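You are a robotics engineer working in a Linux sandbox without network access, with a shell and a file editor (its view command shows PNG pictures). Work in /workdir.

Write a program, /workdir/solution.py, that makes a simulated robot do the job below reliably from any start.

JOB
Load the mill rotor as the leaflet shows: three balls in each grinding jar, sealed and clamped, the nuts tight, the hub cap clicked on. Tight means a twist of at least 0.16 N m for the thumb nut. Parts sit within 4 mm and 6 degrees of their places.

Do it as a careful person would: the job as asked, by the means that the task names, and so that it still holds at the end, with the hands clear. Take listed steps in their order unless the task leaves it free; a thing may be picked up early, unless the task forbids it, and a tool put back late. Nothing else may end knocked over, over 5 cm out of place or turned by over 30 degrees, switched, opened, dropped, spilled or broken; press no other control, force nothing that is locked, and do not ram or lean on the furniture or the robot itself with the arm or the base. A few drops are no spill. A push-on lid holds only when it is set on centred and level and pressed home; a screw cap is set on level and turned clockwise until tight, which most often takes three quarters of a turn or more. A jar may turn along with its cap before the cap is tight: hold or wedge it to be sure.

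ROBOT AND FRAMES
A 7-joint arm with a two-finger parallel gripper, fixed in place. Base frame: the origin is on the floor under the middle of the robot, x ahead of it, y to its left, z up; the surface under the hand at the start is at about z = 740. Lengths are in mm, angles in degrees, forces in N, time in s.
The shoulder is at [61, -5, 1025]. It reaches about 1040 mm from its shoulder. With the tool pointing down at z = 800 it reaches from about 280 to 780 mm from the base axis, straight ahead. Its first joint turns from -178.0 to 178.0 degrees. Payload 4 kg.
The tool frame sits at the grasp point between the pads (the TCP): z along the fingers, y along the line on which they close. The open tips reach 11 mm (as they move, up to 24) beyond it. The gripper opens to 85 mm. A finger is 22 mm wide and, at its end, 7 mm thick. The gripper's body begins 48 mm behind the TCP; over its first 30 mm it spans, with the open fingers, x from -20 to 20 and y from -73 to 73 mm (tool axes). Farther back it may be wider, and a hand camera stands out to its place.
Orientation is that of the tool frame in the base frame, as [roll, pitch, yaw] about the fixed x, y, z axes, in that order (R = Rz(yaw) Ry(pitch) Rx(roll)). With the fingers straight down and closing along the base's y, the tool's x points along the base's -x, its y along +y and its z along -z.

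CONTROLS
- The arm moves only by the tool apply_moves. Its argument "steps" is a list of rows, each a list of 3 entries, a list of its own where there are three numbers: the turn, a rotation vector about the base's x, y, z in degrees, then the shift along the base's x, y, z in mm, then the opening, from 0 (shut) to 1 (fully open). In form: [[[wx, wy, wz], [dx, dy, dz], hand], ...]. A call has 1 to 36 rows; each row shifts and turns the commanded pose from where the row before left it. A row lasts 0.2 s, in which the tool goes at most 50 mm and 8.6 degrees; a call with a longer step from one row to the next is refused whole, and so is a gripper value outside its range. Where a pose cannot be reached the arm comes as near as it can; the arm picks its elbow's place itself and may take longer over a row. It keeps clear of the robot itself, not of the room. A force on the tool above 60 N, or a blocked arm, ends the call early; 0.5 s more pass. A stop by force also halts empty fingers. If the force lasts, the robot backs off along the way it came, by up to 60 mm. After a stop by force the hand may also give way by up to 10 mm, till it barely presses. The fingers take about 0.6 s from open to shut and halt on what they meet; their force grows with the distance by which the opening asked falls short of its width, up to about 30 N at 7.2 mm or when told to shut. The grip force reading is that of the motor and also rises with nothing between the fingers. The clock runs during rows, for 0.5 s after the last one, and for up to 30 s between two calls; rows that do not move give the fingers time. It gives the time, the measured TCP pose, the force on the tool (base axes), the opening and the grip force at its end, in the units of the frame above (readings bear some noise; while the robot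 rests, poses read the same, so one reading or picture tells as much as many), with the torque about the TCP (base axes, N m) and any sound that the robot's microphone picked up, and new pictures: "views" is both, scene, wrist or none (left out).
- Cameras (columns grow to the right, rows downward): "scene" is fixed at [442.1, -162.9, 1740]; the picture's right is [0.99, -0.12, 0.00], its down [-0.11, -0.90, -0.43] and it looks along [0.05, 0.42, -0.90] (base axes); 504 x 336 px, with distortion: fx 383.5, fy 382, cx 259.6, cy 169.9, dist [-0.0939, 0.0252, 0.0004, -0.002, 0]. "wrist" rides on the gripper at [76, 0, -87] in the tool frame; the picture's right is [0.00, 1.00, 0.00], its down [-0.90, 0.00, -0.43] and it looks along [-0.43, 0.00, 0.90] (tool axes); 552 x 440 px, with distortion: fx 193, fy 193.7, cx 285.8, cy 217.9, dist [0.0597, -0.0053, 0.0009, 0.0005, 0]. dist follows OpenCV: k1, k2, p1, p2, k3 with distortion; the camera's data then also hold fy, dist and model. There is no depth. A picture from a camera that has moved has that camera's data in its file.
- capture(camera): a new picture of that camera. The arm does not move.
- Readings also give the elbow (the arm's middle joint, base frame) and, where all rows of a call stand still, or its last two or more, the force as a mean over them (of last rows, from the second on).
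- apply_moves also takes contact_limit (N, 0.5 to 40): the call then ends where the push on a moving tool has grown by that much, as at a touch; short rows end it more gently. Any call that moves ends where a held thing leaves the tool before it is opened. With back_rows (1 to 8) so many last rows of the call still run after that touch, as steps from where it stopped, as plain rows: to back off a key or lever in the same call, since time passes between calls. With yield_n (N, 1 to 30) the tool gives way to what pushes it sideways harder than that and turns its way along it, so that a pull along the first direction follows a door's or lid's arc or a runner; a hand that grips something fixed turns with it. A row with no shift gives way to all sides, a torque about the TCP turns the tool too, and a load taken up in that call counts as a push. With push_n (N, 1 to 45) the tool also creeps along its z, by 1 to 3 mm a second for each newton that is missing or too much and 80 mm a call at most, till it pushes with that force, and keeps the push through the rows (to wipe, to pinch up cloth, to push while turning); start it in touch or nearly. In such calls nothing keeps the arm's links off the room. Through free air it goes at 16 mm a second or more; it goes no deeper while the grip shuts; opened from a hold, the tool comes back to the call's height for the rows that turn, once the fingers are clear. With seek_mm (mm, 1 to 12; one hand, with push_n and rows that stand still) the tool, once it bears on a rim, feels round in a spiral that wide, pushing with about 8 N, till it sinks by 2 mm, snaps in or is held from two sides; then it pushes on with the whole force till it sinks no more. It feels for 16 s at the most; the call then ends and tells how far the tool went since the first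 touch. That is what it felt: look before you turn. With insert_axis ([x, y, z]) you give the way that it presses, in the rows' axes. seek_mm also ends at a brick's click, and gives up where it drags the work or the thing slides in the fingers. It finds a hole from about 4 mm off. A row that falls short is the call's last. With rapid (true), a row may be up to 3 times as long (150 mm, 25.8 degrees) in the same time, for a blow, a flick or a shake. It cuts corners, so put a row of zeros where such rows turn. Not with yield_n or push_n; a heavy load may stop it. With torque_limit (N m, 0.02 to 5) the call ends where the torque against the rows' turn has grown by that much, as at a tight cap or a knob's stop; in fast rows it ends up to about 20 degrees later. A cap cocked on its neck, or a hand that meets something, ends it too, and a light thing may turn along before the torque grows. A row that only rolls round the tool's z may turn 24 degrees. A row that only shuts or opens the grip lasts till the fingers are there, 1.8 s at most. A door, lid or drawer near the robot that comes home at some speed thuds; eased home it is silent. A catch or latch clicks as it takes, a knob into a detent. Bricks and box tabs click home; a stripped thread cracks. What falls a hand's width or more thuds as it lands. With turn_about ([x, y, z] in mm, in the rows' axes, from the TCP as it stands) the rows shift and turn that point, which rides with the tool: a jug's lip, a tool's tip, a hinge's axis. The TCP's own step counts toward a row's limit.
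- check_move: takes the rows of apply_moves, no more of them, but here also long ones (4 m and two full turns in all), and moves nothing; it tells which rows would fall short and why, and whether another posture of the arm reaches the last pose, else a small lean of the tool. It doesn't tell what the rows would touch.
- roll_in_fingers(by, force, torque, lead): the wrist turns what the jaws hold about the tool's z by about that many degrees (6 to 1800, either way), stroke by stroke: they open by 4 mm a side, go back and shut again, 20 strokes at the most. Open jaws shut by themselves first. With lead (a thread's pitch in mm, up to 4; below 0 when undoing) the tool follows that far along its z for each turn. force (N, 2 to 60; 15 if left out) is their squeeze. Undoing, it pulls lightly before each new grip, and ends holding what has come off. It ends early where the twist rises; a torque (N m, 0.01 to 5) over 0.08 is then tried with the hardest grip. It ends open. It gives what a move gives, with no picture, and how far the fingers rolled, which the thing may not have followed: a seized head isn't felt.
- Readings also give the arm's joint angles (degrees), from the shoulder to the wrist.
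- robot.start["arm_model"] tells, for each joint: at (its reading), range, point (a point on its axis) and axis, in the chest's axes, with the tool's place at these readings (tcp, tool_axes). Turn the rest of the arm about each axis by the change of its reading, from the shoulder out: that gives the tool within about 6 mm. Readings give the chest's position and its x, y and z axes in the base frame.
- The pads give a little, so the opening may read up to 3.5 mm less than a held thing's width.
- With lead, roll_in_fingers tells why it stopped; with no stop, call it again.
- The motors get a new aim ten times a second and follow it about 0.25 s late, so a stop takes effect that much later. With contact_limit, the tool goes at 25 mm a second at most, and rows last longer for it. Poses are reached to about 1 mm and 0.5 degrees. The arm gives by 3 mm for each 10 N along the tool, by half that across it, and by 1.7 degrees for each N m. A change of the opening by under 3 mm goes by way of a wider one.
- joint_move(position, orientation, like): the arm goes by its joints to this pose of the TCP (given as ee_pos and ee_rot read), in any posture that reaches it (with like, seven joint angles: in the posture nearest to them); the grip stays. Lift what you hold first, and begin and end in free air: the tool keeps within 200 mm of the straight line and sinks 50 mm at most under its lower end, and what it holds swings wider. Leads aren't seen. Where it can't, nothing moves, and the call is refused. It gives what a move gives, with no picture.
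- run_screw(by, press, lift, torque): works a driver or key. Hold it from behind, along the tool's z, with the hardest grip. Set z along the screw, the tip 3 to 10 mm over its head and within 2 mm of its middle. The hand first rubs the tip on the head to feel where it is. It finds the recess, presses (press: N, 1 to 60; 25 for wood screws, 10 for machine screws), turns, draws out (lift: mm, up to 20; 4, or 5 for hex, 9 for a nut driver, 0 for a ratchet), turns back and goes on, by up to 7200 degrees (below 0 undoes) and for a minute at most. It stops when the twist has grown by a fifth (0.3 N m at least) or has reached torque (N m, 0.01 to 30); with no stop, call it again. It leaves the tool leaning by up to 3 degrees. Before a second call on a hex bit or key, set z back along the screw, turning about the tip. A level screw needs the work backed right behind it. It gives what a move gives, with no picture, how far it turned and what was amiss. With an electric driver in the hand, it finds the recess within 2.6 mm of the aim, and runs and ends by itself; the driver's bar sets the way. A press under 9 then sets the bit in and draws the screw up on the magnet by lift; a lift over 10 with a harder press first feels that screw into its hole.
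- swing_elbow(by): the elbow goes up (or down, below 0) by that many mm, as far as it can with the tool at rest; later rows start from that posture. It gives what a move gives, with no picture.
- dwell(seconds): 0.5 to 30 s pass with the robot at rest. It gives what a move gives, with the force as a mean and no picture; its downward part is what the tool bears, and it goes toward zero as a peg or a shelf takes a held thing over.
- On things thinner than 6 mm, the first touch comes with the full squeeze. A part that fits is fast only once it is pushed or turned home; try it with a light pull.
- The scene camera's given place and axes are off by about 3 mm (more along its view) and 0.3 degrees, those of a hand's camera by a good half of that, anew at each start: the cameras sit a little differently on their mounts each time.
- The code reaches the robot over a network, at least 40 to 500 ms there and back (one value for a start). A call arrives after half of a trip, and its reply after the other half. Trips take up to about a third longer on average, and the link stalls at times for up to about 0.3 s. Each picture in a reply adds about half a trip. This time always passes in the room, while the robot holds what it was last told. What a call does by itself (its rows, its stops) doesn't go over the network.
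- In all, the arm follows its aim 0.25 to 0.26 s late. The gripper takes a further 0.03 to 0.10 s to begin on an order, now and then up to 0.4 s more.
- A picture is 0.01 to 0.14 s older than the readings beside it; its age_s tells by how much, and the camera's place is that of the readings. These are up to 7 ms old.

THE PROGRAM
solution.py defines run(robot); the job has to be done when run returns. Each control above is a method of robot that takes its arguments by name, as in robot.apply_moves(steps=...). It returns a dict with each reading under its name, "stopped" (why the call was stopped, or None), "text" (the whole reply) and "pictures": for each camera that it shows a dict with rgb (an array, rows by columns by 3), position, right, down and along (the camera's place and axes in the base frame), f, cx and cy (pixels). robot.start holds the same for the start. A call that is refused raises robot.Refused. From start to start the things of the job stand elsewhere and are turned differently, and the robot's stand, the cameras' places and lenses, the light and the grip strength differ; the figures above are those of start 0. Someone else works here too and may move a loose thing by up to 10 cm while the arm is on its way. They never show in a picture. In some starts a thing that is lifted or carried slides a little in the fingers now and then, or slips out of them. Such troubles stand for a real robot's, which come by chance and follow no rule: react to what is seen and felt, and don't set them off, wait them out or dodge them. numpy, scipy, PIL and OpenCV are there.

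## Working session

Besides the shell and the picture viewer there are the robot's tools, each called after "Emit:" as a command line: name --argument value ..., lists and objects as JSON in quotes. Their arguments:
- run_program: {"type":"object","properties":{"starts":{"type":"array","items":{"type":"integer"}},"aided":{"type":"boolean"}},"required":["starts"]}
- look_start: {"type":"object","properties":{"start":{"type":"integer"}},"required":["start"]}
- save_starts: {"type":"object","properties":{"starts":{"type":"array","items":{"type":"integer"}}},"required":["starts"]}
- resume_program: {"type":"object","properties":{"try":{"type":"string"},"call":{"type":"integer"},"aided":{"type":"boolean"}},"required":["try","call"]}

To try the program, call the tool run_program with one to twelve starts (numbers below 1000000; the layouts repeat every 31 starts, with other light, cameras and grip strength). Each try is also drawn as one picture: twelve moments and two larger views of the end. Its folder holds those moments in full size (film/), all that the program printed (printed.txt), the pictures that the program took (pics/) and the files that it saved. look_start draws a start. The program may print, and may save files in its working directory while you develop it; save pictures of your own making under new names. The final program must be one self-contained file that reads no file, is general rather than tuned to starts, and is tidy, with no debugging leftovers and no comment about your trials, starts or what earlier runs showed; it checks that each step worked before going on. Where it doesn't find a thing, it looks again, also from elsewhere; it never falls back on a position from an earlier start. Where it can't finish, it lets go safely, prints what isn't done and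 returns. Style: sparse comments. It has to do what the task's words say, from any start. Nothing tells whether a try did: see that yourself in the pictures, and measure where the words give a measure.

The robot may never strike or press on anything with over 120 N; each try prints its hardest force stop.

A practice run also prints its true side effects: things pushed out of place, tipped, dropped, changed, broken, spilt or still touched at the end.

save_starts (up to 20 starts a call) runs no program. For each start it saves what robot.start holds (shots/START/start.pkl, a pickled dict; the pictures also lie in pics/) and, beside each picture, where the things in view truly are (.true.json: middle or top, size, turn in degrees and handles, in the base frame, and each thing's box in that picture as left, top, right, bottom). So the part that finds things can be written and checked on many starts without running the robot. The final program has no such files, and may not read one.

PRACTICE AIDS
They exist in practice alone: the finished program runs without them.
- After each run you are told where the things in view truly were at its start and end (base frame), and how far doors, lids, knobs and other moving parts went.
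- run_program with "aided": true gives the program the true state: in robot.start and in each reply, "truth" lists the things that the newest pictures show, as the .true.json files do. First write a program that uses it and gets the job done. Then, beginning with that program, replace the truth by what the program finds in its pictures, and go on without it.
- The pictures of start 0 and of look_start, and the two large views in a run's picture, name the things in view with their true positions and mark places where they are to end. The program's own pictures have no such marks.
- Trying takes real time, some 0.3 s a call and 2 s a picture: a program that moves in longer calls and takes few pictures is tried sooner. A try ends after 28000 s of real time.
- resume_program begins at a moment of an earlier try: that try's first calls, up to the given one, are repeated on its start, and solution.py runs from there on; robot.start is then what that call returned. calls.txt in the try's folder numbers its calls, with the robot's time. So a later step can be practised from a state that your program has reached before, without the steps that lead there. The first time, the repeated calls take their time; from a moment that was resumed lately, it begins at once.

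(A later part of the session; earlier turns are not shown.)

View /workdir/v/a.png

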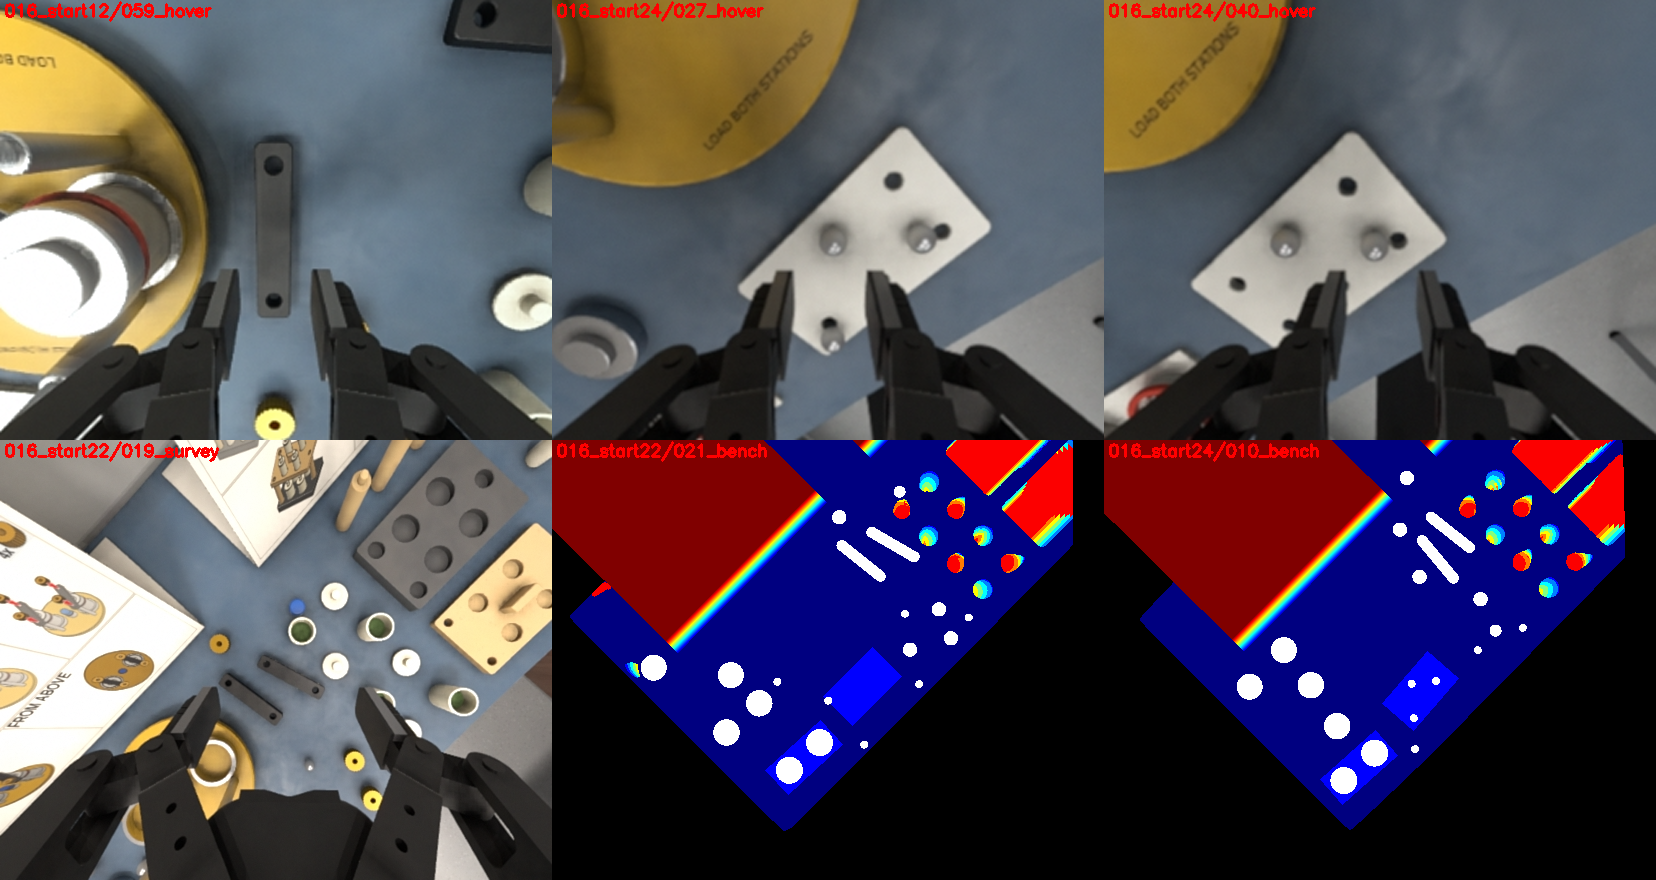

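```bash
cd /workdir/dev; ls; ls src; wc -l src/*; cat src/a_core.py src/a_parts.py
```

```text
M.pkl
base0.py
build.py
ed.py
lib.py
show.py
sm.sh
src
t1.py
t10.py
t2.py
t3.py
t4.py
t5.py
t6.py
t7.py
t8.py
t9.py
truth.py
vis0.py
a_core.py
a_parts.py
b_view.py
c_find.py
d_arm.py
e_plan.py
f_job.py
z_debug.py
  113 src/a_core.py
   84 src/a_parts.py
  143 src/b_view.py
  237 src/c_find.py
   94 src/d_arm.py
  127 src/e_plan.py
  452 src/f_job.py
   27 src/z_debug.py
 1277 total
"""Loads the mill rotor: hub cap, jars, balls, seal rings, lids, clamp bars and thumb nuts.

Lengths are in mm and angles in degrees. The hand's attitude is a heading (the side that its
camera is on) and a tilt (how far the fingers swing towards that heading).
"""
import math
import re
from collections import namedtuple

import cv2
import numpy as np
from scipy import ndimage
from scipy.spatial.transform import Rotation

UP = np.array([0., 0., 1.])
TABLE = 740.
SHOULDER = np.array([60., 0., 1025.])
NEAREST, FARTHEST, MOST_ROLL = 255., 727., 150.
WRIST_TO_TCP, FULL_GAP = 309.5, 85.3


# ---------------------------------------------------------------- geometry

def rot(vector):
    return Rotation.from_rotvec(np.radians(vector)).as_matrix()


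def way(angle):
    a = np.radians(angle)
    return np.stack([np.cos(a), np.sin(a), 0 * a], -1)


def wrap(angle, period=360.):
    return (angle + period / 2) % period - period / 2


def azimuth(p):
    return math.degrees(math.atan2(p[1] - SHOULDER[1], p[0] - SHOULDER[0]))


def apart(p, q):
    return math.hypot(p[0] - q[0], p[1] - q[1])


def at_height(p, height):
    return np.array([p[0], p[1], TABLE + height])


class Pose(namedtuple('Pose', 'tcp heading tilt')):
    @property
    def axes(self):
        c, s = math.cos(math.radians(self.heading)), math.sin(math.radians(self.heading))
        ct, st = math.cos(math.radians(self.tilt)), math.sin(math.radians(self.tilt))
        return np.array([[c * ct, s, c * st], [s * ct, -c, s * st], [st, 0., -ct]])

    @property
    def wrist(self):
        """The wrist's place as seen from the shoulder."""
        return self.tcp - WRIST_TO_TCP * self.axes[:, 2] - SHOULDER

    def shifted(self, shift):
        return self._replace(tcp=self.tcp + shift)

    def at_level(self, z):
        return self.shifted(UP * (z - self.tcp[2]))

    def towards(self, other, share):
        return Pose(*(a + (b - a) * share for a, b in zip(self, other)))

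    def reachable(self, margin=0.):
        return (NEAREST <= np.linalg.norm(self.wrist) <= FARTHEST - margin
                and abs(self.heading - azimuth(self.tcp)) <= MOST_ROLL)

    def within_reach(self):
        """The nearest pose on the same level that the arm can take."""
        level, rise = self.wrist * [1, 1, 0], self.wrist[2]
        least, most = (math.sqrt(max(r ** 2 - rise ** 2, 0)) for r in (NEAREST + 10, FARTHEST - 2))
        return self.shifted(level * (np.clip(np.linalg.norm(level), least, most) / np.linalg.norm(level) - 1))


def tip_depth(gap):
    """How far the finger tips stand beyond the TCP at this opening."""
    return math.sqrt(57.15 ** 2 - (gap / 2 - 5.3) ** 2) - 32.39


def hand_boxes(gap, shut=None):
    """Boxes (x0, x1, y0, y1, z0, z1) that hold the hand, and its fingers' sweep down to shut."""
    shut = gap if shut is None else shut
    tip, inner, outer = tip_depth(shut), shut / 2, gap / 2
    boxes = [(-20, 20, -40, 40, -90, -48), (66, 100, -15, 15, -112, -82), (38, 75, -15, 15, -125, -105),
             (38, 80, -45, 45, -160, -130), (-55, -38, -20, 20, -125, -85), (-38, 38, -38, 38, -160, -85),
             (-45, 45, -45, 45, -330, -160)]
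    for half, thick, low, high in ((11, 7.5, 0, 16), (11, 13, 16, 30), (14, 22, 30, 44), (20, 31, 44, 110)):
        boxes += [(-half, half, inner, outer + thick, tip - high, tip - low),
                  (-half, half, -outer - thick, -inner, tip - high, tip - low)]
    return boxes


def circle(radius, z, x=0., y=0., side=0, count=None):
    """Outline rows: point, tangent and the side it counts on (1 facing the eye, -1 away, 0 both)."""
    count = count or int(np.clip(radius * 2.5, 16, 120))
    angles = np.arange(count) * 360. / count
    return np.hstack([way(angles) * radius + [x, y, z], way(angles + 90), np.full((count, 1), side)])


def segment(a, b, count, side=0):
    a, b = np.array(a, float), np.array(b, float)
    return np.hstack([np.linspace(a, b, count), np.tile([*(b - a) / np.linalg.norm(b - a), side], (count, 1))])


def placed(outline, foot, axes=np.eye(3)):
    return np.hstack([outline[:, :3] @ axes.T + foot, outline[:, 3:6] @ axes.T, outline[:, 6:]])


# ---------------------------------------------------------------- the parts

# looks: (tint, height, inner radius, outer radius, wanted); grips: (width, lowest tip height)
Kind = namedtuple('Kind', 'name count radius height outline looks grips')

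BAR_HALF, BAR_HOLE = 56., 43.
BAR_CORNERS = np.array([(11, -52, 0), (11, 52, 0), (7, 56, 0), (-7, 56, 0),
                        (-11, 52, 0), (-11, -52, 0), (-7, -56, 0), (7, -56, 0)], float)
BAR_OUTLINE = np.vstack([segment(BAR_CORNERS[i] + z * UP, BAR_CORNERS[i + 1] + z * UP, (24, 8)[i // 2 % 2], side)
                         for i in (0, 2, 4, 6) for z, side in ((11.5, -1), (.5, 1))]
                        + [circle(5.1, 12, 0, y) for y in (-BAR_HOLE, BAR_HOLE)])

CAP = Kind('hub cap', 1, 12, 18, np.vstack([circle(11.6, 16.5, side=-1), circle(11.8, .5, side=1)]),
           [('blue', 16, 0, 10, True), ('blue', 16, 16, 22, False)], [(24, 3)])
JAR = Kind('jar', 2, 26, 55, np.vstack([circle(20, 55), circle(17.7, 55), circle(26, 43.7, side=1)]),
           [('pale', 55, 17.5, 20.5, True), ('white', 55, 11, 15.5, False), ('table', 55, 0, 16, False),
            ('pale', 44, 30, 36, False)], [(52, 18), (52, 28)])
BALL = Kind('ball', 6, 8, 16, None,
            [('grey', 8, 0, 7, True), ('grey', 8, 10, 14, False)], [(16, 2)])
RING = Kind('seal ring', 2, 27, 5,
            np.vstack([circle(27, 4.5, side=-1), circle(27, .5, side=1), circle(21.9, 5, side=1)]),
            [('red', 4, 22.5, 26.5, True), ('red', 4, 0, 17, False)], [(54, -1.7), (54, 1.5)])
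LID = Kind('lid', 2, 26.5, 22, np.vstack([circle(25.2, 14.3), circle(13.4, 21.8, side=1)]),
           [('pale', 14, 0, 20, True), ('pale', 14, 22, 24.5, True), ('pale', 14, 28, 33, False)],
           [(27.5, 15.2)])
BAR = Kind('clamp bar', 2, 11, 12, BAR_OUTLINE,
           [('dark', 12, 0, 10, True), ('dark', 12, 16, 22, False)], [(22, 2)])
NUT = Kind('thumb nut', 4, 14.4, 16, np.vstack([circle(14.2, 16), circle(4.2, 16)]),
           [('yellow', 16, 6, 13, True), ('yellow', 16, 18, 24, False)], [(28.5, 3)])
KINDS = (JAR, BAR, LID, RING, NUT, CAP, BALL)

TRAY_TOP, HOLDER_TOP = 8., 16.
ROTOR_RADIUS, DISC_TOP, STATION, POST, STUD_TOP = 100., 22., 58., 43., 116.
ROTOR_RIM = circle(ROTOR_RADIUS, DISC_TOP, side=-1)
STATIONS = [(x, 0.) for x in (-STATION, STATION)]
STUDS = [(x, y) for x in (-STATION, STATION) for y in (POST, -POST)]
ROTOR_OUTLINE = np.vstack([ROTOR_RIM, circle(12.4, 39.1)]
                          + [circle(r, 36, *at, count=50) for r in (26.7, 32.2) for at in STATIONS]
                          + [circle(2.8, STUD_TOP, *at) for at in STUDS])
ROTOR_COLUMNS = ([((0, 0), ROTOR_RADIUS, DISC_TOP), ((0, 0), 12.4, 39), ((0, 0), 3.4, 46)]
                 + [(at, 32.2, 36) for at in STATIONS]
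                 + [(at, radius, top) for at in STUDS for radius, top in ((6, 95), (3, STUD_TOP))])

# height: of the part's foot in its place; lead: how far above that it meets its guide;
# push: the force that seats it; guide: the outline to aim at
Seat = namedtuple('Seat', 'kind spot height lead push guide')
JAR_MOUTH = np.vstack([circle(20, 79), circle(17.7, 79)])
SEATS = ([Seat(CAP, (0., 0.), 40, 6, 16, None)]
         + [Seat(JAR, at, 24, 12, 8, np.vstack([circle(26.7, 36), circle(32.2, 36)])) for at in STATIONS]
         + [Seat(BALL, at, 80, 0, 0, JAR_MOUTH) for at in STATIONS for _ in range(3)]
         + [Seat(RING, at, 68, 11, 4, JAR_MOUTH) for at in STATIONS]
         + [Seat(LID, at, 73, 6, 12, JAR_MOUTH) for at in STATIONS]
         + [Seat(BAR, at, 95, 21, 4, None) for at in STATIONS]
         + [Seat(NUT, at, STUD_TOP, 0, 3, circle(2.8, STUD_TOP)) for at in STUDS])


class Part:
    def __init__(self, kind, foot, yaw=0., score=0.):
        self.kind, self.foot, self.yaw, self.score = kind, np.array(foot, float), yaw, score
        self.moved = False

    def distance(self, points):
        """Level distance of points from the part's upright axis, or from a bar's middle line."""
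        d = points[..., :2] - self.foot[:2]
        if self.kind is BAR:
            along = way(self.yaw + 90)[:2]
            d = d - np.clip(d @ along, -BAR_HALF + 7, BAR_HALF - 7)[..., None] * along
        return np.linalg.norm(d, axis=-1)


    def shell(self):
        """Points round the part's bottom and top edges."""
        edge = (np.vstack([np.linspace(a, b, 24) for a, b in zip(BAR_CORNERS, np.roll(BAR_CORNERS, 1, 0))])
                if self.kind is BAR else circle(self.kind.radius, 0)[:, :3])
        return np.vstack([edge, edge + UP * self.kind.height]) @ rot(UP * self.yaw).T + self.foot


class Rotor(namedtuple('Rotor', 'centre yaw')):
    def point(self, spot, height):
        return self.centre + rot(UP * self.yaw) @ [*spot, height]

    def part_in(self, seat):
        return Part(seat.kind, self.point(seat.spot, seat.height), self.yaw)
```

```bash
cd /workdir/dev; cat src/b_view.py src/c_find.py
```

```text
# ---------------------------------------------------------------- pictures

def sample(image, uv):
    flat = uv.reshape(-1, 2).astype(np.float32)
    padded = np.vstack([flat, np.zeros((-len(flat) % 1024, 2), np.float32)]).reshape(-1, 1024, 2)
    out = cv2.remap(image, padded, None, cv2.INTER_LINEAR, borderMode=cv2.BORDER_CONSTANT)
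    return out.reshape(-1, *image.shape[2:])[:len(flat)].reshape(*uv.shape[:-1], *image.shape[2:])


def ramp(x, zero, one):
    return np.clip((x - zero) / (one - zero), 0, 1).astype(np.float32)


TINTS = {
    'table': lambda warm, rosy, light: ramp(warm, .2, .12) * ramp(warm, -.35, -.25),
    'grey': lambda warm, rosy, light: (ramp(warm, .08, .18) * ramp(warm, .65, .5) * ramp(rosy - warm / 2, -.13, -.07)
                                       * ramp(light, -.5, -.3) * ramp(light, .62, .48)),
    'pale': lambda warm, rosy, light: ramp(warm, .1, .18) * ramp(warm, .55, .42) * ramp(light, -.15, .1),
    'white': lambda warm, rosy, light: ramp(warm, .1, .18) * ramp(warm, .7, .55) * ramp(light, .25, .45),
    'dark': lambda warm, rosy, light: ramp(warm, .1, .2) * ramp(warm, .6, .5) * ramp(light, -.1, -.35),
    'yellow': lambda warm, rosy, light: ramp(warm - rosy, .45, .65),
    'red': lambda warm, rosy, light: ramp(rosy, .35, .55) * ramp(warm - rosy, .6, .45),
    'blue': lambda warm, rosy, light: ramp(warm, -.2, -.35),
}


class View:
    """A picture and its camera. The hand's camera is placed by the arm's readings and its mount."""

    def __init__(self, picture, tcp=None, axes=None, gap=None, mount=None):
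        self.picture, self.tcp, self.tool = picture, tcp, axes
        self.rgb = cv2.GaussianBlur(picture['rgb'].astype(np.float32), (0, 0), .6)
        self.free = np.zeros(self.rgb.shape[:2], np.float32)
        self.free[3:-3, 3:-3] = 1
        if mount is None:
            self.eye = np.array(picture['position'], float)
            self.axes = np.array([picture['right'], picture['down'], picture['along']], float).T
        else:
            self.set_mount(mount)
            self.mask_hand(gap)

    def balance(self, table=None):
        """Expresses the colours against the table's, of which the logarithm is given."""
        log = np.log(self.rgb + 6) - (np.zeros(3) if table is None else table).astype(np.float32)
        warm, rosy, light = log[..., 0] - log[..., 2], log[..., 0] - log[..., 1], log[..., 1]
        on_table = (abs(warm) < .1) & (self.free > 0)
        if on_table.sum() > 2000:
            light = light - np.median(light[on_table])
        if table is not None:
            warm = np.where(light > .4, np.maximum(warm, .3 * ramp(light, .4, .55)), warm)
        self.colours = np.dstack([warm, rosy, light, self.free])
        return self

    def tint(self, name, points):
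        """How much the points show a tint, and how good the view of them is."""
        *colour, free = np.moveaxis(sample(self.colours, self.project(points)), -1, 0)
        back = self.eye - points
        square = (back ** 2).sum(-1)
        steep = back[..., 2] ** 2 / square
        return TINTS[name](*colour), (free > .99) * (steep > .25) * steep ** 2 * 1e5 / square

    def set_mount(self, mount):
        self.eye, self.axes = self.tcp + self.tool @ mount[:3], self.tool @ rot(mount[3:])

    def mask_hand(self, gap):
        for x0, x1, y0, y1, z0, z1 in hand_boxes(gap):
            if z1 > -60:
                corners = np.array([(x, y, z) for x in (x0, x1) for y in (y0, y1) for z in (max(z0, -85), z1)])
                self.hide(self.tcp + corners @ self.tool.T)

    def hide(self, points):
        """Leaves out the part of the picture that these points enclose."""
        border = cv2.convexHull(np.round(self.project(points, fold=True)).astype(np.int32))
        cv2.fillConvexPoly(self.free, border, 0.)
        cv2.polylines(self.free, [border], True, 0., 4)

    def project(self, points, fold=False):
        q = (points - self.eye) @ self.axes
        depth = np.maximum(q[..., 2], 1e-3)
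        x, y = q[..., 0] / depth, q[..., 1] / depth
        r = np.minimum(x * x + y * y, 5.)
        pic = self.picture
        k1, k2, p1, p2, k3 = pic.get('dist', (0,) * 5)
        g = 1 + r * (k1 + r * (k2 + r * k3))
        u = pic['f'] * (x * g + 2 * p1 * x * y + p2 * (r + 2 * x * x)) + pic['cx']
        v = pic.get('fy', pic['f']) * (y * g + p1 * (r + 2 * y * y) + 2 * p2 * x * y) + pic['cy']
        uv = np.stack([u, v], -1)
        return uv if fold else np.where((r < 5)[..., None], uv, -99.)

    def sees(self, points):
        return sample(self.free, self.project(points)) > .99

    def normals(self, outline):
        uv = self.project(outline[..., :3])
        t = self.project(outline[..., :3] + .1 * outline[..., 3:6]) - uv
        t /= np.linalg.norm(t, axis=-1, keepdims=True) + 1e-9
        back = self.eye - outline[..., :3]
        facing = back[..., 0] * outline[..., 4] - back[..., 1] * outline[..., 3]
        seen = (sample(self.free, uv) > .99) & (facing * outline[..., 6] >= 0)
        return uv, np.stack([t[..., 1], -t[..., 0]], -1), seen

    def edge_strength(self, outlines):
        """For each of several outlines, how well edges run along it."""
        uv, normal, seen = self.normals(outlines)
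        across, along = (np.linalg.norm(sample(self.rgb, uv + .6 * d) - sample(self.rgb, uv - .6 * d), axis=-1)
                         for d in (normal, normal[..., ::-1] * [1, -1]))
        return (seen * np.maximum(across - along, 0) / (across + 10)).sum(-1) / np.maximum(seen.sum(-1), 12)

    def edges(self, outline, window):
        """The strongest edge within so many pixels across each point of an outline."""
        uv, normal, seen = self.normals(outline)
        steps = np.arange(-window - .75, window + .76, .25)
        profile = sample(self.rgb, uv[:, None] + steps[None, :, None] * normal[:, None])
        slope = np.linalg.norm(profile[:, 4:] - profile[:, :-4], axis=2)
        best = slope.argmax(1)
        k, rows = np.clip(best, 1, slope.shape[1] - 2), np.arange(len(uv))
        a, b, c = slope[rows, k - 1], slope[rows, k], slope[rows, k + 1]
        shift = steps[k + 2] + .25 * np.clip((a - c) / (2 * (a - 2 * b + c) - 1e-9), -1, 1)
        return uv + shift[:, None] * normal, normal, seen & (k == best) & (b > 7), seen


def fit_edges(views, outline_of, guess, spread, windows=(3, 2, 1.5, 1, 1)):
    """Fits outline_of(x, view) to the edges; gives x and the share of the outline that lies on one."""
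    x = guess = np.array(guess, float)
    prior = np.array(spread, float) ** -2.

    def misses(x, found):
        return np.concatenate([((v.project(outline_of(x, v)[:, :3]) - uv) * normal).sum(1)[good]
                               for v, (uv, normal, good, _) in zip(views, found)])

    for window in windows:
        found = [v.edges(outline_of(x, v), window) for v in views]
        miss = misses(x, found)
        jacobian = np.stack([(misses(x + d, found) - miss) / .01 for d in .01 * np.eye(len(x))], 1)
        step = 0 * x
        for scale in np.geomspace(window, .25, 8):
            weighted = jacobian.T * 2 / (1 + ((miss + jacobian @ step) / scale) ** 2)
            step = -np.linalg.solve(weighted @ jacobian + np.diag(prior), weighted @ miss + prior * (x - guess))
        x = x + step
    seen = sum(f[3].sum() for f in found)
    return x, (abs(misses(x, found)) < .6).sum() / max(seen, 12)


# ---------------------------------------------------------------- finding things

class Grid:
    """A square of level cells."""

    def __init__(self, centre, half, cell):
        self.origin, self.cell = np.array(centre[:2]) - half, cell
        steps = np.arange(0, 2 * half + 1e-6, cell)
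        self.xy = np.stack(np.meshgrid(*(o + steps for o in self.origin), indexing='ij'), -1)

    def points(self, height):
        return np.dstack([self.xy, np.full(self.xy.shape[:2], TABLE + height)])

    def read(self, image, points):
        index = np.clip(np.round((points[..., :2] - self.origin) / self.cell).astype(int), 0, len(image) - 1)
        return image[index[..., 0], index[..., 1]]

    def window(self, centre, half):
        low, high = (np.maximum((centre[:2] + d - self.origin) / self.cell, 0).astype(int) for d in (-half, half))
        return slice(low[0], high[0]), slice(low[1], high[1])

    def disc(self, radius):
        return cv2.getStructuringElement(cv2.MORPH_ELLIPSE, (2 * round(radius / self.cell) + 1,) * 2)

    def mosaic(self, views, tint, height):
        """A tint on a level plane, as the views' weighted mean, and the weight."""
        shares, weights = np.array([v.tint(tint, self.points(height)) for v in views]).swapaxes(0, 1)
        return (shares * weights).sum(0) / (weights.sum(0) + 1e-6), weights.sum(0)

    def open_table(self, views, height):
        """Cells through which some view shows the bare table."""
        found = [v.tint('table', self.points(height)) for v in views]
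        return np.any([(share > .6) & (weight > 0) for share, weight in found], 0)

    def band_mean(self, image, shape, inner, outer):
        reach = round((outer + (BAR_HALF if shape.kind is BAR else 0)) / self.cell) + 1
        distance = shape.distance(Grid((0, 0), reach * self.cell, self.cell).xy)
        kernel = np.clip(np.minimum(distance - inner + self.cell * (inner == 0), outer - distance)
                         / self.cell + .5, 0, 1)
        return cv2.filter2D(image.astype(np.float32), -1, kernel / kernel.sum())

    def peaks(self, score, least, spacing, most):
        tops = np.argwhere((score >= cv2.dilate(score, self.disc(spacing))) & (score > least))
        return sorted(map(tuple, tops), key=lambda i: -score[i])[:most]


def best_shift(views, outline, shifts):
    """The shift that lays an outline best on the edges in the views."""
    outlines = outline + np.pad(shifts, ((0, 0), (0, 4)))[:, None]
    return shifts[np.sum([v.edge_strength(outlines) for v in views], 0).argmax()]


def fit_upright(part, views, reach=0, spread=(3, 3, .01)):
    """Fits a part that stands upright to the edges in the views; gives the share that fits."""
    def outline_of(x, view):
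        return placed(part.kind.outline, x[:3], rot(UP * x[3]))

    x = np.array([*part.foot, part.yaw])
    for windows in ((3, 2), (1.5, 1.2, 1, 1)) if part.kind is BAR else ((2, 1.5, 1.2, 1, 1),):
        if reach:
            x[:3] += best_shift(views, outline_of(x, None), Grid((0, 0), reach, .8).points(-TABLE).reshape(-1, 3))
        x, share = fit_edges(views, outline_of, x, [*spread, 5 if part.kind is BAR else .01], windows)
    part.foot, part.yaw = x[:3], x[3]
    return share


def ball_likeness(view, centres):
    """A ball is a grey disc with a glint in it and something else around it."""
    rays = view.eye - centres
    rays /= np.linalg.norm(rays, axis=1, keepdims=True)
    side = np.cross(rays, view.axes[:, 0])
    side /= np.linalg.norm(side, axis=1, keepdims=True)
    frames = np.stack([side, np.cross(rays, side), rays], 1)

    def rings(*radii):
        return centres[:, None] + np.vstack([circle(r, 0)[:, :3] for r in radii]) @ frames

    core, body = (sample(view.colours, view.project(rings(*r)))[..., 2] for r in ((1.5, 3, 4.5), (5.5, 6.5)))
    glint = ramp(core.max(1) - np.median(body, 1), .08, .35)
    return glint * view.tint('grey', rings(5, 6.5))[0].mean(1) * (1 - view.tint('grey', rings(10, 12))[0].mean(1))


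def fit_ball(part, views):
    centres = Grid(part.foot, 4, .5).points(part.foot[2] - TABLE + BALL.radius).reshape(-1, 3)
    likeness = np.mean([ball_likeness(v, centres) for v in views], 0)
    part.foot = centres[likeness >= .92 * likeness.max()].mean(0) - BALL.radius * UP
    return likeness.max()


def balls_in(view, jar):
    """Seen from above, each ball in a jar is a bright spot with a dark ring all round it."""
    grid = Grid(jar.foot, 14, .5)
    centres = grid.points(jar.foot[2] - TABLE + 11)[:, :, None]
    core, ring = (sample(view.colours, view.project(centres + circle(r, 0)[:, :3]))[..., 2] for r in (1, 5.5))
    spots = (core.mean(-1) - ring.max(-1)) * (jar.distance(grid.xy) < 13.5)
    log('spots', [round(float(spots[i]), 2) for i in grid.peaks(spots, .02, 10, 5)])  #DBG
    return len(grid.peaks(spots, .22, 10, 3))


def find_parts(views, grid, kind, rest, allowed=True, reach=0):
    """Parts of a kind that stand upright at a height, the likeliest first."""
    mosaics = {key: grid.mosaic(views, key[0], rest + key[1]) for key in {look[:2] for look in kind.looks}}
    yaws = np.arange(0, 180, 6.) if kind is BAR else [0.]
    scores = np.ones((len(yaws), *grid.xy.shape[:2]), np.float32)
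    for score, yaw in zip(scores, yaws):
        shape = Part(kind, (0, 0, 0), yaw)
        for tint, height, inner, outer, wanted in kind.looks:
            share, weight = mosaics[tint, height]
            seen = grid.band_mean(weight > 0, shape, inner, outer)
            mean = grid.band_mean(share, shape, inner, outer) / np.maximum(seen, .4)
            score *= (mean if wanted else 1 - mean) * (seen > .3)
    best, found = scores.max(0) * allowed, []
    for i in grid.peaks(best, .15, kind.radius, 4 * kind.count + 6):
        part = Part(kind, at_height(grid.xy[i], rest), yaws[scores[:, i[0], i[1]].argmax()])
        weights = [v.tint('table', (part.foot + UP * kind.height)[None])[1][0] for v in views]
        good = [views[k] for k in np.argsort(weights)[-4:] if weights[k] > .1 * max(weights)]
        if good:
            share = fit_ball(part, good) if kind is BALL else fit_upright(part, good, reach)
            part.score = share * math.sqrt(best[i])
            part.dbg = (round(share, 2), round(float(best[i]), 2), len(good))  #DBG
            found.append(part)
    return distinct(found)


def distinct(parts):
    kept = []
    for part in sorted(parts, key=lambda p: -p.score):
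        if all(p.distance(part.foot) > .7 * (p.kind.radius + part.kind.radius) for p in kept):
            kept.append(part)
    return kept


def spot_rotor(views):
    """The middle of the largest yellow disc, roughly, or None."""
    grid = Grid(SHOULDER + [450, 0, 0], 700, 5)
    yellow = np.max([share * (weight > 0) for share, weight in
                     (v.tint('yellow', grid.points(DISC_TOP)) for v in views)], 0)
    shape = Part(NUT, (0, 0, 0))
    score = grid.band_mean(yellow, shape, 0, ROTOR_RADIUS) - grid.band_mean(yellow, shape, 110, 130)
    tops = grid.peaks(score, .2, ROTOR_RADIUS, 1)
    return at_height(grid.xy[tops[0]], 0) if tops else None


def table_colour(views, centre):
    """The logarithm of the table's colour: the bluer half of what surrounds the rotor."""
    points = np.vstack([circle(r, 0)[:, :3] for r in range(125, 230, 5)]) + centre
    log = np.log(np.vstack([sample(v.rgb, v.project(points))[v.sees(points)] for v in views]) + 6)
    blue = log[:, 2] - log[:, 0]
    return np.median(log[blue > np.median(blue)], 0)


def rotor_yaw(views, centre):
    """The direction in which the two sockets break the disc's yellow."""
    band = np.vstack([circle(29.5, 36, x) for x in (-STATION, STATION)])[:, :3]
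    yaws = np.arange(0, 180, 1.)
    points = np.array([band @ rot(UP * yaw).T + centre for yaw in yaws])
    shares, weights = np.array([v.tint('yellow', points) for v in views]).swapaxes(0, 1)
    yellow = (shares * weights).sum((0, 2)) / (weights.sum((0, 2)) + 1e-6)
    return yaws[ndimage.gaussian_filter1d(yellow, 2, mode='wrap').argmin()]


def find_leaflet(views, centre):
    """The direction from the rotor square to the leaflet's foot, and that foot's distance."""
    grid = Grid(centre, 360, 2)
    table, white = grid.mosaic(views, 'table', 0)[0], grid.mosaic(views, 'white', 0)[0]
    best = (-1, 0, 0)
    depths = np.arange(104, 260, 2.)
    for angle in azimuth(centre) + np.arange(-110, 110, 1.):
        line = centre + depths[:, None, None] * way(angle) + np.linspace(-180, 180, 60)[:, None] * way(angle + 90)
        step = 3 * way(angle)
        score = (grid.read(table, line - step) * grid.read(white, line + step) * grid.read(white, line + 12 * step))
        best = max(best, (score.mean(1).max(), angle, depths[score.mean(1).argmax()]))
    return best[1:] if best[0] > .15 else None


def hull(mask):
    filled = np.zeros(mask.shape, np.uint8)
    cv2.fillConvexPoly(filled, cv2.convexHull(cv2.findNonZero(mask.astype(np.uint8))), 1)
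    return filled > 0


def opened(mask, disc):
    return cv2.morphologyEx(mask.astype(np.uint8), cv2.MORPH_OPEN, disc) > 0


class Bench:
    """What a set of views shows: the loose parts, and the heights of all that stands around them."""

    def __init__(self, views, centre, leaflet, wanted, doubted):
        grid = self.grid = Grid(centre, 520, 2)
        direction, foot = leaflet
        depth, across = ((grid.xy - centre[:2]) @ way(direction + a)[:2] for a in (0, -90))
        from_rotor = np.linalg.norm(grid.xy - centre[:2], axis=-1)
        bare = grid.open_table(views, 0)
        labels = ndimage.label(opened(bare, grid.disc(6)))[0]
        table = self.table = hull(labels == np.bincount(labels[labels > 0]).argmax())

        # The leaflets lean back from one line; a column is open where the table goes on behind it.
        columns = np.round(across / grid.cell).astype(int)
        columns -= columns.min()
        strip = (depth > foot + 8) & (depth < foot + 36)
        shut = np.bincount(columns[strip], ~bare[strip], columns.max() + 1) >= np.bincount(
            columns[strip], None, columns.max() + 1) * .6
        shut[:columns[table].min() + 8] = False
        behind = ndimage.binary_opening(shut, iterations=15, border_value=1)[columns] & (depth > foot - 2)
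        self.heights = np.where(behind, np.minimum((depth - foot + 4) * math.sqrt(3), 275), 0).astype(np.float32)

        covered = table & ~bare & ~behind & (from_rotor > ROTOR_RADIUS + 4)
        white = grid.mosaic(views, 'white', TRAY_TOP)[0] + grid.mosaic(views, 'red', HOLDER_TOP)[0]
        labels = ndimage.label(opened(ndimage.binary_fill_holes(covered), grid.disc(8)))[0]
        self.trays = np.zeros_like(table)
        for label in np.flatnonzero(np.bincount(labels.ravel()) * grid.cell ** 2 > 5500)[1:]:
            if white[labels == label].mean() > .45:
                box = cv2.boxPoints(cv2.minAreaRect(cv2.findNonZero((labels == label).astype(np.uint8))))
                self.trays |= cv2.fillConvexPoly(0 * table.astype(np.uint8), np.round(box).astype(np.int32), 1) > 0

        near = (cv2.dilate(table.astype(np.uint8), grid.disc(6)) > 0) & ~behind & (from_rotor > ROTOR_RADIUS)
        on_tray, off_tray = (cv2.dilate(m.astype(np.uint8), grid.disc(2)) > 0 for m in (self.trays, ~self.trays))
        self.parts = []
        for kind in KINDS:
            rests = [(0, near & off_tray), (HOLDER_TOP if kind is RING else TRAY_TOP, on_tray)]
            found = [p for rest, where in rests for p in find_parts(views, grid, kind, rest, where)]
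            for part in found:
                part.score *= .6 ** sum(p.kind is kind and apart(p.foot, part.foot) < 12 for p in doubted)
            found = distinct(found)
            self.dbg = {**getattr(self, 'dbg', {}), kind.name: found}  #DBG
            self.parts += [p for p in found if p.score > .2 and p in distinct(self.parts + [p])][:wanted[kind.name]]

        for part in self.parts:
            covered &= part.distance(grid.xy) > part.kind.radius + 5
        covered = opened(covered & ~on_tray, grid.disc(4))
        for height in range(8, 57, 8):
            self.heights[covered] = np.maximum(self.heights[covered], height)
            covered &= ~grid.open_table(views, height)
        self.heights[self.trays] = np.maximum(self.heights[self.trays], TRAY_TOP)
```

```bash
cd /workdir/dev; cat src/d_arm.py src/e_plan.py
```

```text
# ---------------------------------------------------------------- the arm

class Trouble(Exception):
    """A step did not work."""


class Lost(Trouble):
    """Something is not where it was thought to be."""


class Arm:
    def __init__(self, robot):
        self.robot, self.table, self.sounds = robot, None, []
        self.read(robot.start)
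        self.opening = self.gap
        self.aim = self.measured(azimuth(self.tcp) + robot.start['joint angles'][6])
        picture = robot.start['pictures']['wrist']
        camera = np.array([picture['right'], picture['down'], picture['along']]).T
        self.mount = np.r_[(picture['position'] - self.tcp) @ self.axes,
                           Rotation.from_matrix(self.axes.T @ camera).as_rotvec(degrees=True)]

    def read(self, reply):
        self.reply, self.tcp, self.gap = reply, np.array(reply['ee_pos'], float), reply['finger_gap']
        self.sounds += re.findall(r'[a-z]+', str(reply.get('heard') or ''))
        self.force, self.torque = np.array(reply['ft_force']), np.array(reply['ft_torque'])
        self.axes = Rotation.from_euler('xyz', reply['ee_rot'], degrees=True).as_matrix()

    def measured(self, near):
        heading = math.degrees(math.atan2(self.axes[0, 1], -self.axes[1, 1]))
        return Pose(self.tcp, near + wrap(heading - near), math.degrees(math.asin(self.axes[2, 0])))

    def row(self, shift=(0, 0, 0), turn=np.eye(3)):
        return [Rotation.from_matrix(turn).as_rotvec(degrees=True).tolist(), [float(d) for d in shift],
                float(np.clip(self.opening / FULL_GAP, 0, 1))]

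    def send(self, rows, views='none', **limits):
        """Runs rows of any number; tells why they were stopped, if they were."""
        for i in range(0, len(rows), 36):
            self.read(self.robot.apply_moves(steps=rows[i:i + 36], views=views if i + 36 >= len(rows) else 'none',
                                             **limits))
            log_call(self, len(rows[i:i + 36]), limits)  #DBG
            if self.reply['stopped']:
                break
        return self.reply['stopped']

    def follow(self, poses, pace=45., swing=8.4, still=0, views='none', **limits):
        """Goes through poses; tells whether one of the limits ended the move."""
        path = [self.aim]
        for goal in poses:
            start = path[-1]
            turn = math.hypot(goal.heading - start.heading, goal.tilt - start.tilt)
            count = math.ceil(max(np.linalg.norm(goal.tcp - start.tcp) / pace, turn / swing) - 1e-6)
            path += [start.towards(goal, (i + 1) / count) for i in range(count)]
        legs = list(zip(path, path[1:]))
        rows = [self.row(b.tcp - a.tcp, b.axes @ a.axes.T) for a, b in legs]
        rows += [self.row()] * (still if views == 'none' else 2)
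        stopped = self.send(rows or [self.row()], views, **limits)
        self.aim = path[-1]
        if stopped and legs:
            self.aim = min((a.towards(b, share) for a, b in legs for share in np.linspace(0, 1, 21)),
                           key=lambda p: np.linalg.norm(p.tcp - self.tcp) + 30 * np.linalg.norm(p.axes - self.axes))
        if stopped and (not limits or 'left the tool' in stopped):
            self.aim = self.measured(self.aim.heading)
            raise Trouble(stopped)
        return bool(stopped)

    def home_in(self, steps, tolerance):
        """Sinks in steps, each of which works off the miss so far; joints that keep moving don't stick."""
        for step in steps:
            miss = (self.aim.tcp - self.tcp) * [1, 1, 0]
            turn = self.aim.heading - self.measured(self.aim.heading).heading
            turn *= abs(turn) > .7
            if np.linalg.norm(miss) < tolerance and not turn:
                return
            self.aim = self.aim.shifted(-UP * step)
            if (np.linalg.norm(miss) > 12 or abs(turn) > 6
                    or self.send([self.row(.9 * miss - UP * step, rot(UP * turn))])):
                self.aim = self.measured(self.aim.heading)
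                raise Trouble('the hand does not get to its aim')

    def lower(self, level, force, pace=1.5):
        """Goes straight down to a level; tells whether it met something."""
        return self.follow([self.aim.at_level(level)], pace, contact_limit=force)

    def set_opening(self, opening, still=1):
        self.opening = opening
        self.follow([], still=still)

    def view(self):
        """The hand camera's picture that came with the last move."""
        view = View(self.reply['pictures']['wrist'], self.tcp, self.axes, self.gap, self.mount)
        return view.balance(self.table)


# ---------------------------------------------------------------- planning

def hand_points(gap, shut=None):
    """Points on the hand's surface, in its own frame."""
    points = []
    for box in hand_boxes(gap, shut):
        spacing = 5 if box[5] > -40 else 10
        ticks = [np.linspace(a, b, math.ceil((b - a) / spacing) + 1) for a, b in zip(box[::2], box[1::2])]
        block = np.stack(np.meshgrid(*ticks, indexing='ij'), -1)
        inside = np.zeros(block.shape[:3], bool)
        inside[1:-1, 1:-1, :-1] = True
        points.append(block[~inside])
    return np.vstack(points)


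class Grasp(namedtuple('Grasp', 'width low spare tilt along')):
    """Fingers round an upright part: their lowest corner is low above its foot, along from its middle."""

    def pose(self, foot, heading):
        axes, lean = Pose(foot, heading, self.tilt).axes, math.sin(math.radians(self.tilt))
        tip = foot + self.along * way(heading) + UP * (self.low + (11 - 9 * lean) * lean)
        return Pose(tip + 9 * lean * axes[:, 0] - tip_depth(self.width) * axes[:, 2], heading, self.tilt)

    def points(self):
        return hand_points(self.width + self.spare, self.width)


class Obstacles:
    """A map of heights, widened by several margins."""
    MARGINS = {12: 0., 8: .4, 6: 1., 4: 2.5, 2: 6., 0: 15.}

    def __init__(self, grid, heights):
        self.grid = grid
        self.maps = {m: cv2.dilate(heights, grid.disc(m)) for m in self.MARGINS}

    def risk(self, pose, points):
        """A cost that grows as the hand comes near to things, and is infinite where it touches."""
        world = pose.tcp + points @ pose.axes.T
        heights = world[:, 2] - TABLE
        slack = (heights - heights.min()) / 3
        for margin, cost in self.MARGINS.items():
            if (heights - np.minimum(slack, margin) > self.grid.read(self.maps[margin], world)).all():
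                return cost
        return math.inf

    def clear_level(self, pose, points):
        """The lowest level of the TCP at which the points pass over everything."""
        world = pose.tcp + points @ pose.axes.T
        return pose.tcp[2] + (TABLE + self.grid.read(self.maps[12], world) - world[:, 2]).max()

    def above(self, pose, points, rise):
        return pose.at_level(max(pose.tcp[2] + rise, self.clear_level(pose, points) + 10)).within_reach()

    def route(self, start, goal, points):
        """Up, across and down again, no higher than need be."""
        turn = math.hypot(goal.heading - start.heading, goal.tilt - start.tilt)
        count = math.ceil(max(apart(start.tcp, goal.tcp) / 10, turn / 5, 1))
        level, across = max(start.tcp[2], goal.tcp[2]), []
        for _ in range(3):
            across = [start.towards(goal, i / count).at_level(level).within_reach() for i in range(count + 1)]
            level = max(level, *(self.clear_level(p, points) + (20 if count > 8 else 10) for p in across))
        return [p.at_level(level) for p in across[:-1:8] + across[-1:]] + [goal]


Plan = namedtuple('Plan', 'cost part goal grasp pick put')


def grasps_of(kind):
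    """Ways to hold a kind of part, each with its cost, the cheapest first."""
    found = []
    for rank, (width, low) in enumerate(kind.grips):
        for tilt in (0, 8, 16, 24, 32, 40, 48, 56):
            lean = math.sin(math.radians(tilt))
            if low + (11 - 9 * lean) * lean > kind.height - 2.5 or tilt > 40 and kind is not BAR:
                continue
            for along in ((0, -15, 15, -30, 30, -45) if kind is BAR else (0,)):
                for spare, cost in ((14, 0), (8, 2)):
                    found.append((cost + 2 * rank + tilt / 12 + (tilt / 25) ** 2 + abs(along) / 8,
                                  Grasp(width, low, spare, tilt, along)))
    return sorted(found)


def headings_for(part, skews=(0,)):
    """Headings from which the fingers fit round a part, each with its cost."""
    middle = azimuth(part.foot)
    if part.kind is BAR:
        return [(abs(skew) / 2, middle + wrap(part.yaw + side + skew - middle)) for side in (90, -90) for skew in skews]
    return [(0., middle + turn) for turn in np.arange(-140, 141, 10.)]


def best_pose(part, grasp, points, obstacles, headings, wish):
    """The cheapest way to bring a grasp to a part, as cost and pose."""
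    best = (math.inf, None)
    for cost, heading in sorted((c + abs(h - wish) / 70, h) for c, h in headings):
        pose = grasp.pose(part.foot, heading)
        if cost < best[0] and pose.reachable(4) and pose.shifted(40 * UP).reachable():
            best = min(best, (cost + obstacles.risk(pose, points), pose), key=lambda b: b[0])
    return best


def turning_range(grasp, foot):
    """The headings between which a grasp can turn a nut."""
    middle = azimuth(foot)
    span = 0
    while span < MOST_ROLL - 6 and all(grasp.pose(foot, middle + side * (span + 6)).reachable(6) for side in (-1, 1)):
        span += 6
    return middle - span, middle + span


def plan_move(part, around, goal, beside, heading, skews=(0,)):
    """The cheapest plan to bring a part to a goal, or None."""
    best = Plan(math.inf, part, goal, None, None, None)
    for cost, grasp in grasps_of(part.kind):
        if cost >= best.cost:
            break
        goal_headings = headings_for(goal)
        if part.kind is NUT and goal.foot[2] > TABLE + STUD_TOP - 1:
            last, first = turning_range(grasp, goal.foot)
            goal_headings = [(600 / (first - last), first)] if first - last > 60 else []
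        points = grasp.points()
        pick_cost, pick = best_pose(part, grasp, points, around, headings_for(part, skews), heading)
        if cost + pick_cost < best.cost:
            put_cost, put = best_pose(goal, grasp, points, beside, goal_headings, pick.heading)
            best = min(best, Plan(cost + pick_cost + put_cost, part, goal, grasp, pick, put), key=lambda p: p.cost)
    return best if best.grasp else None
```

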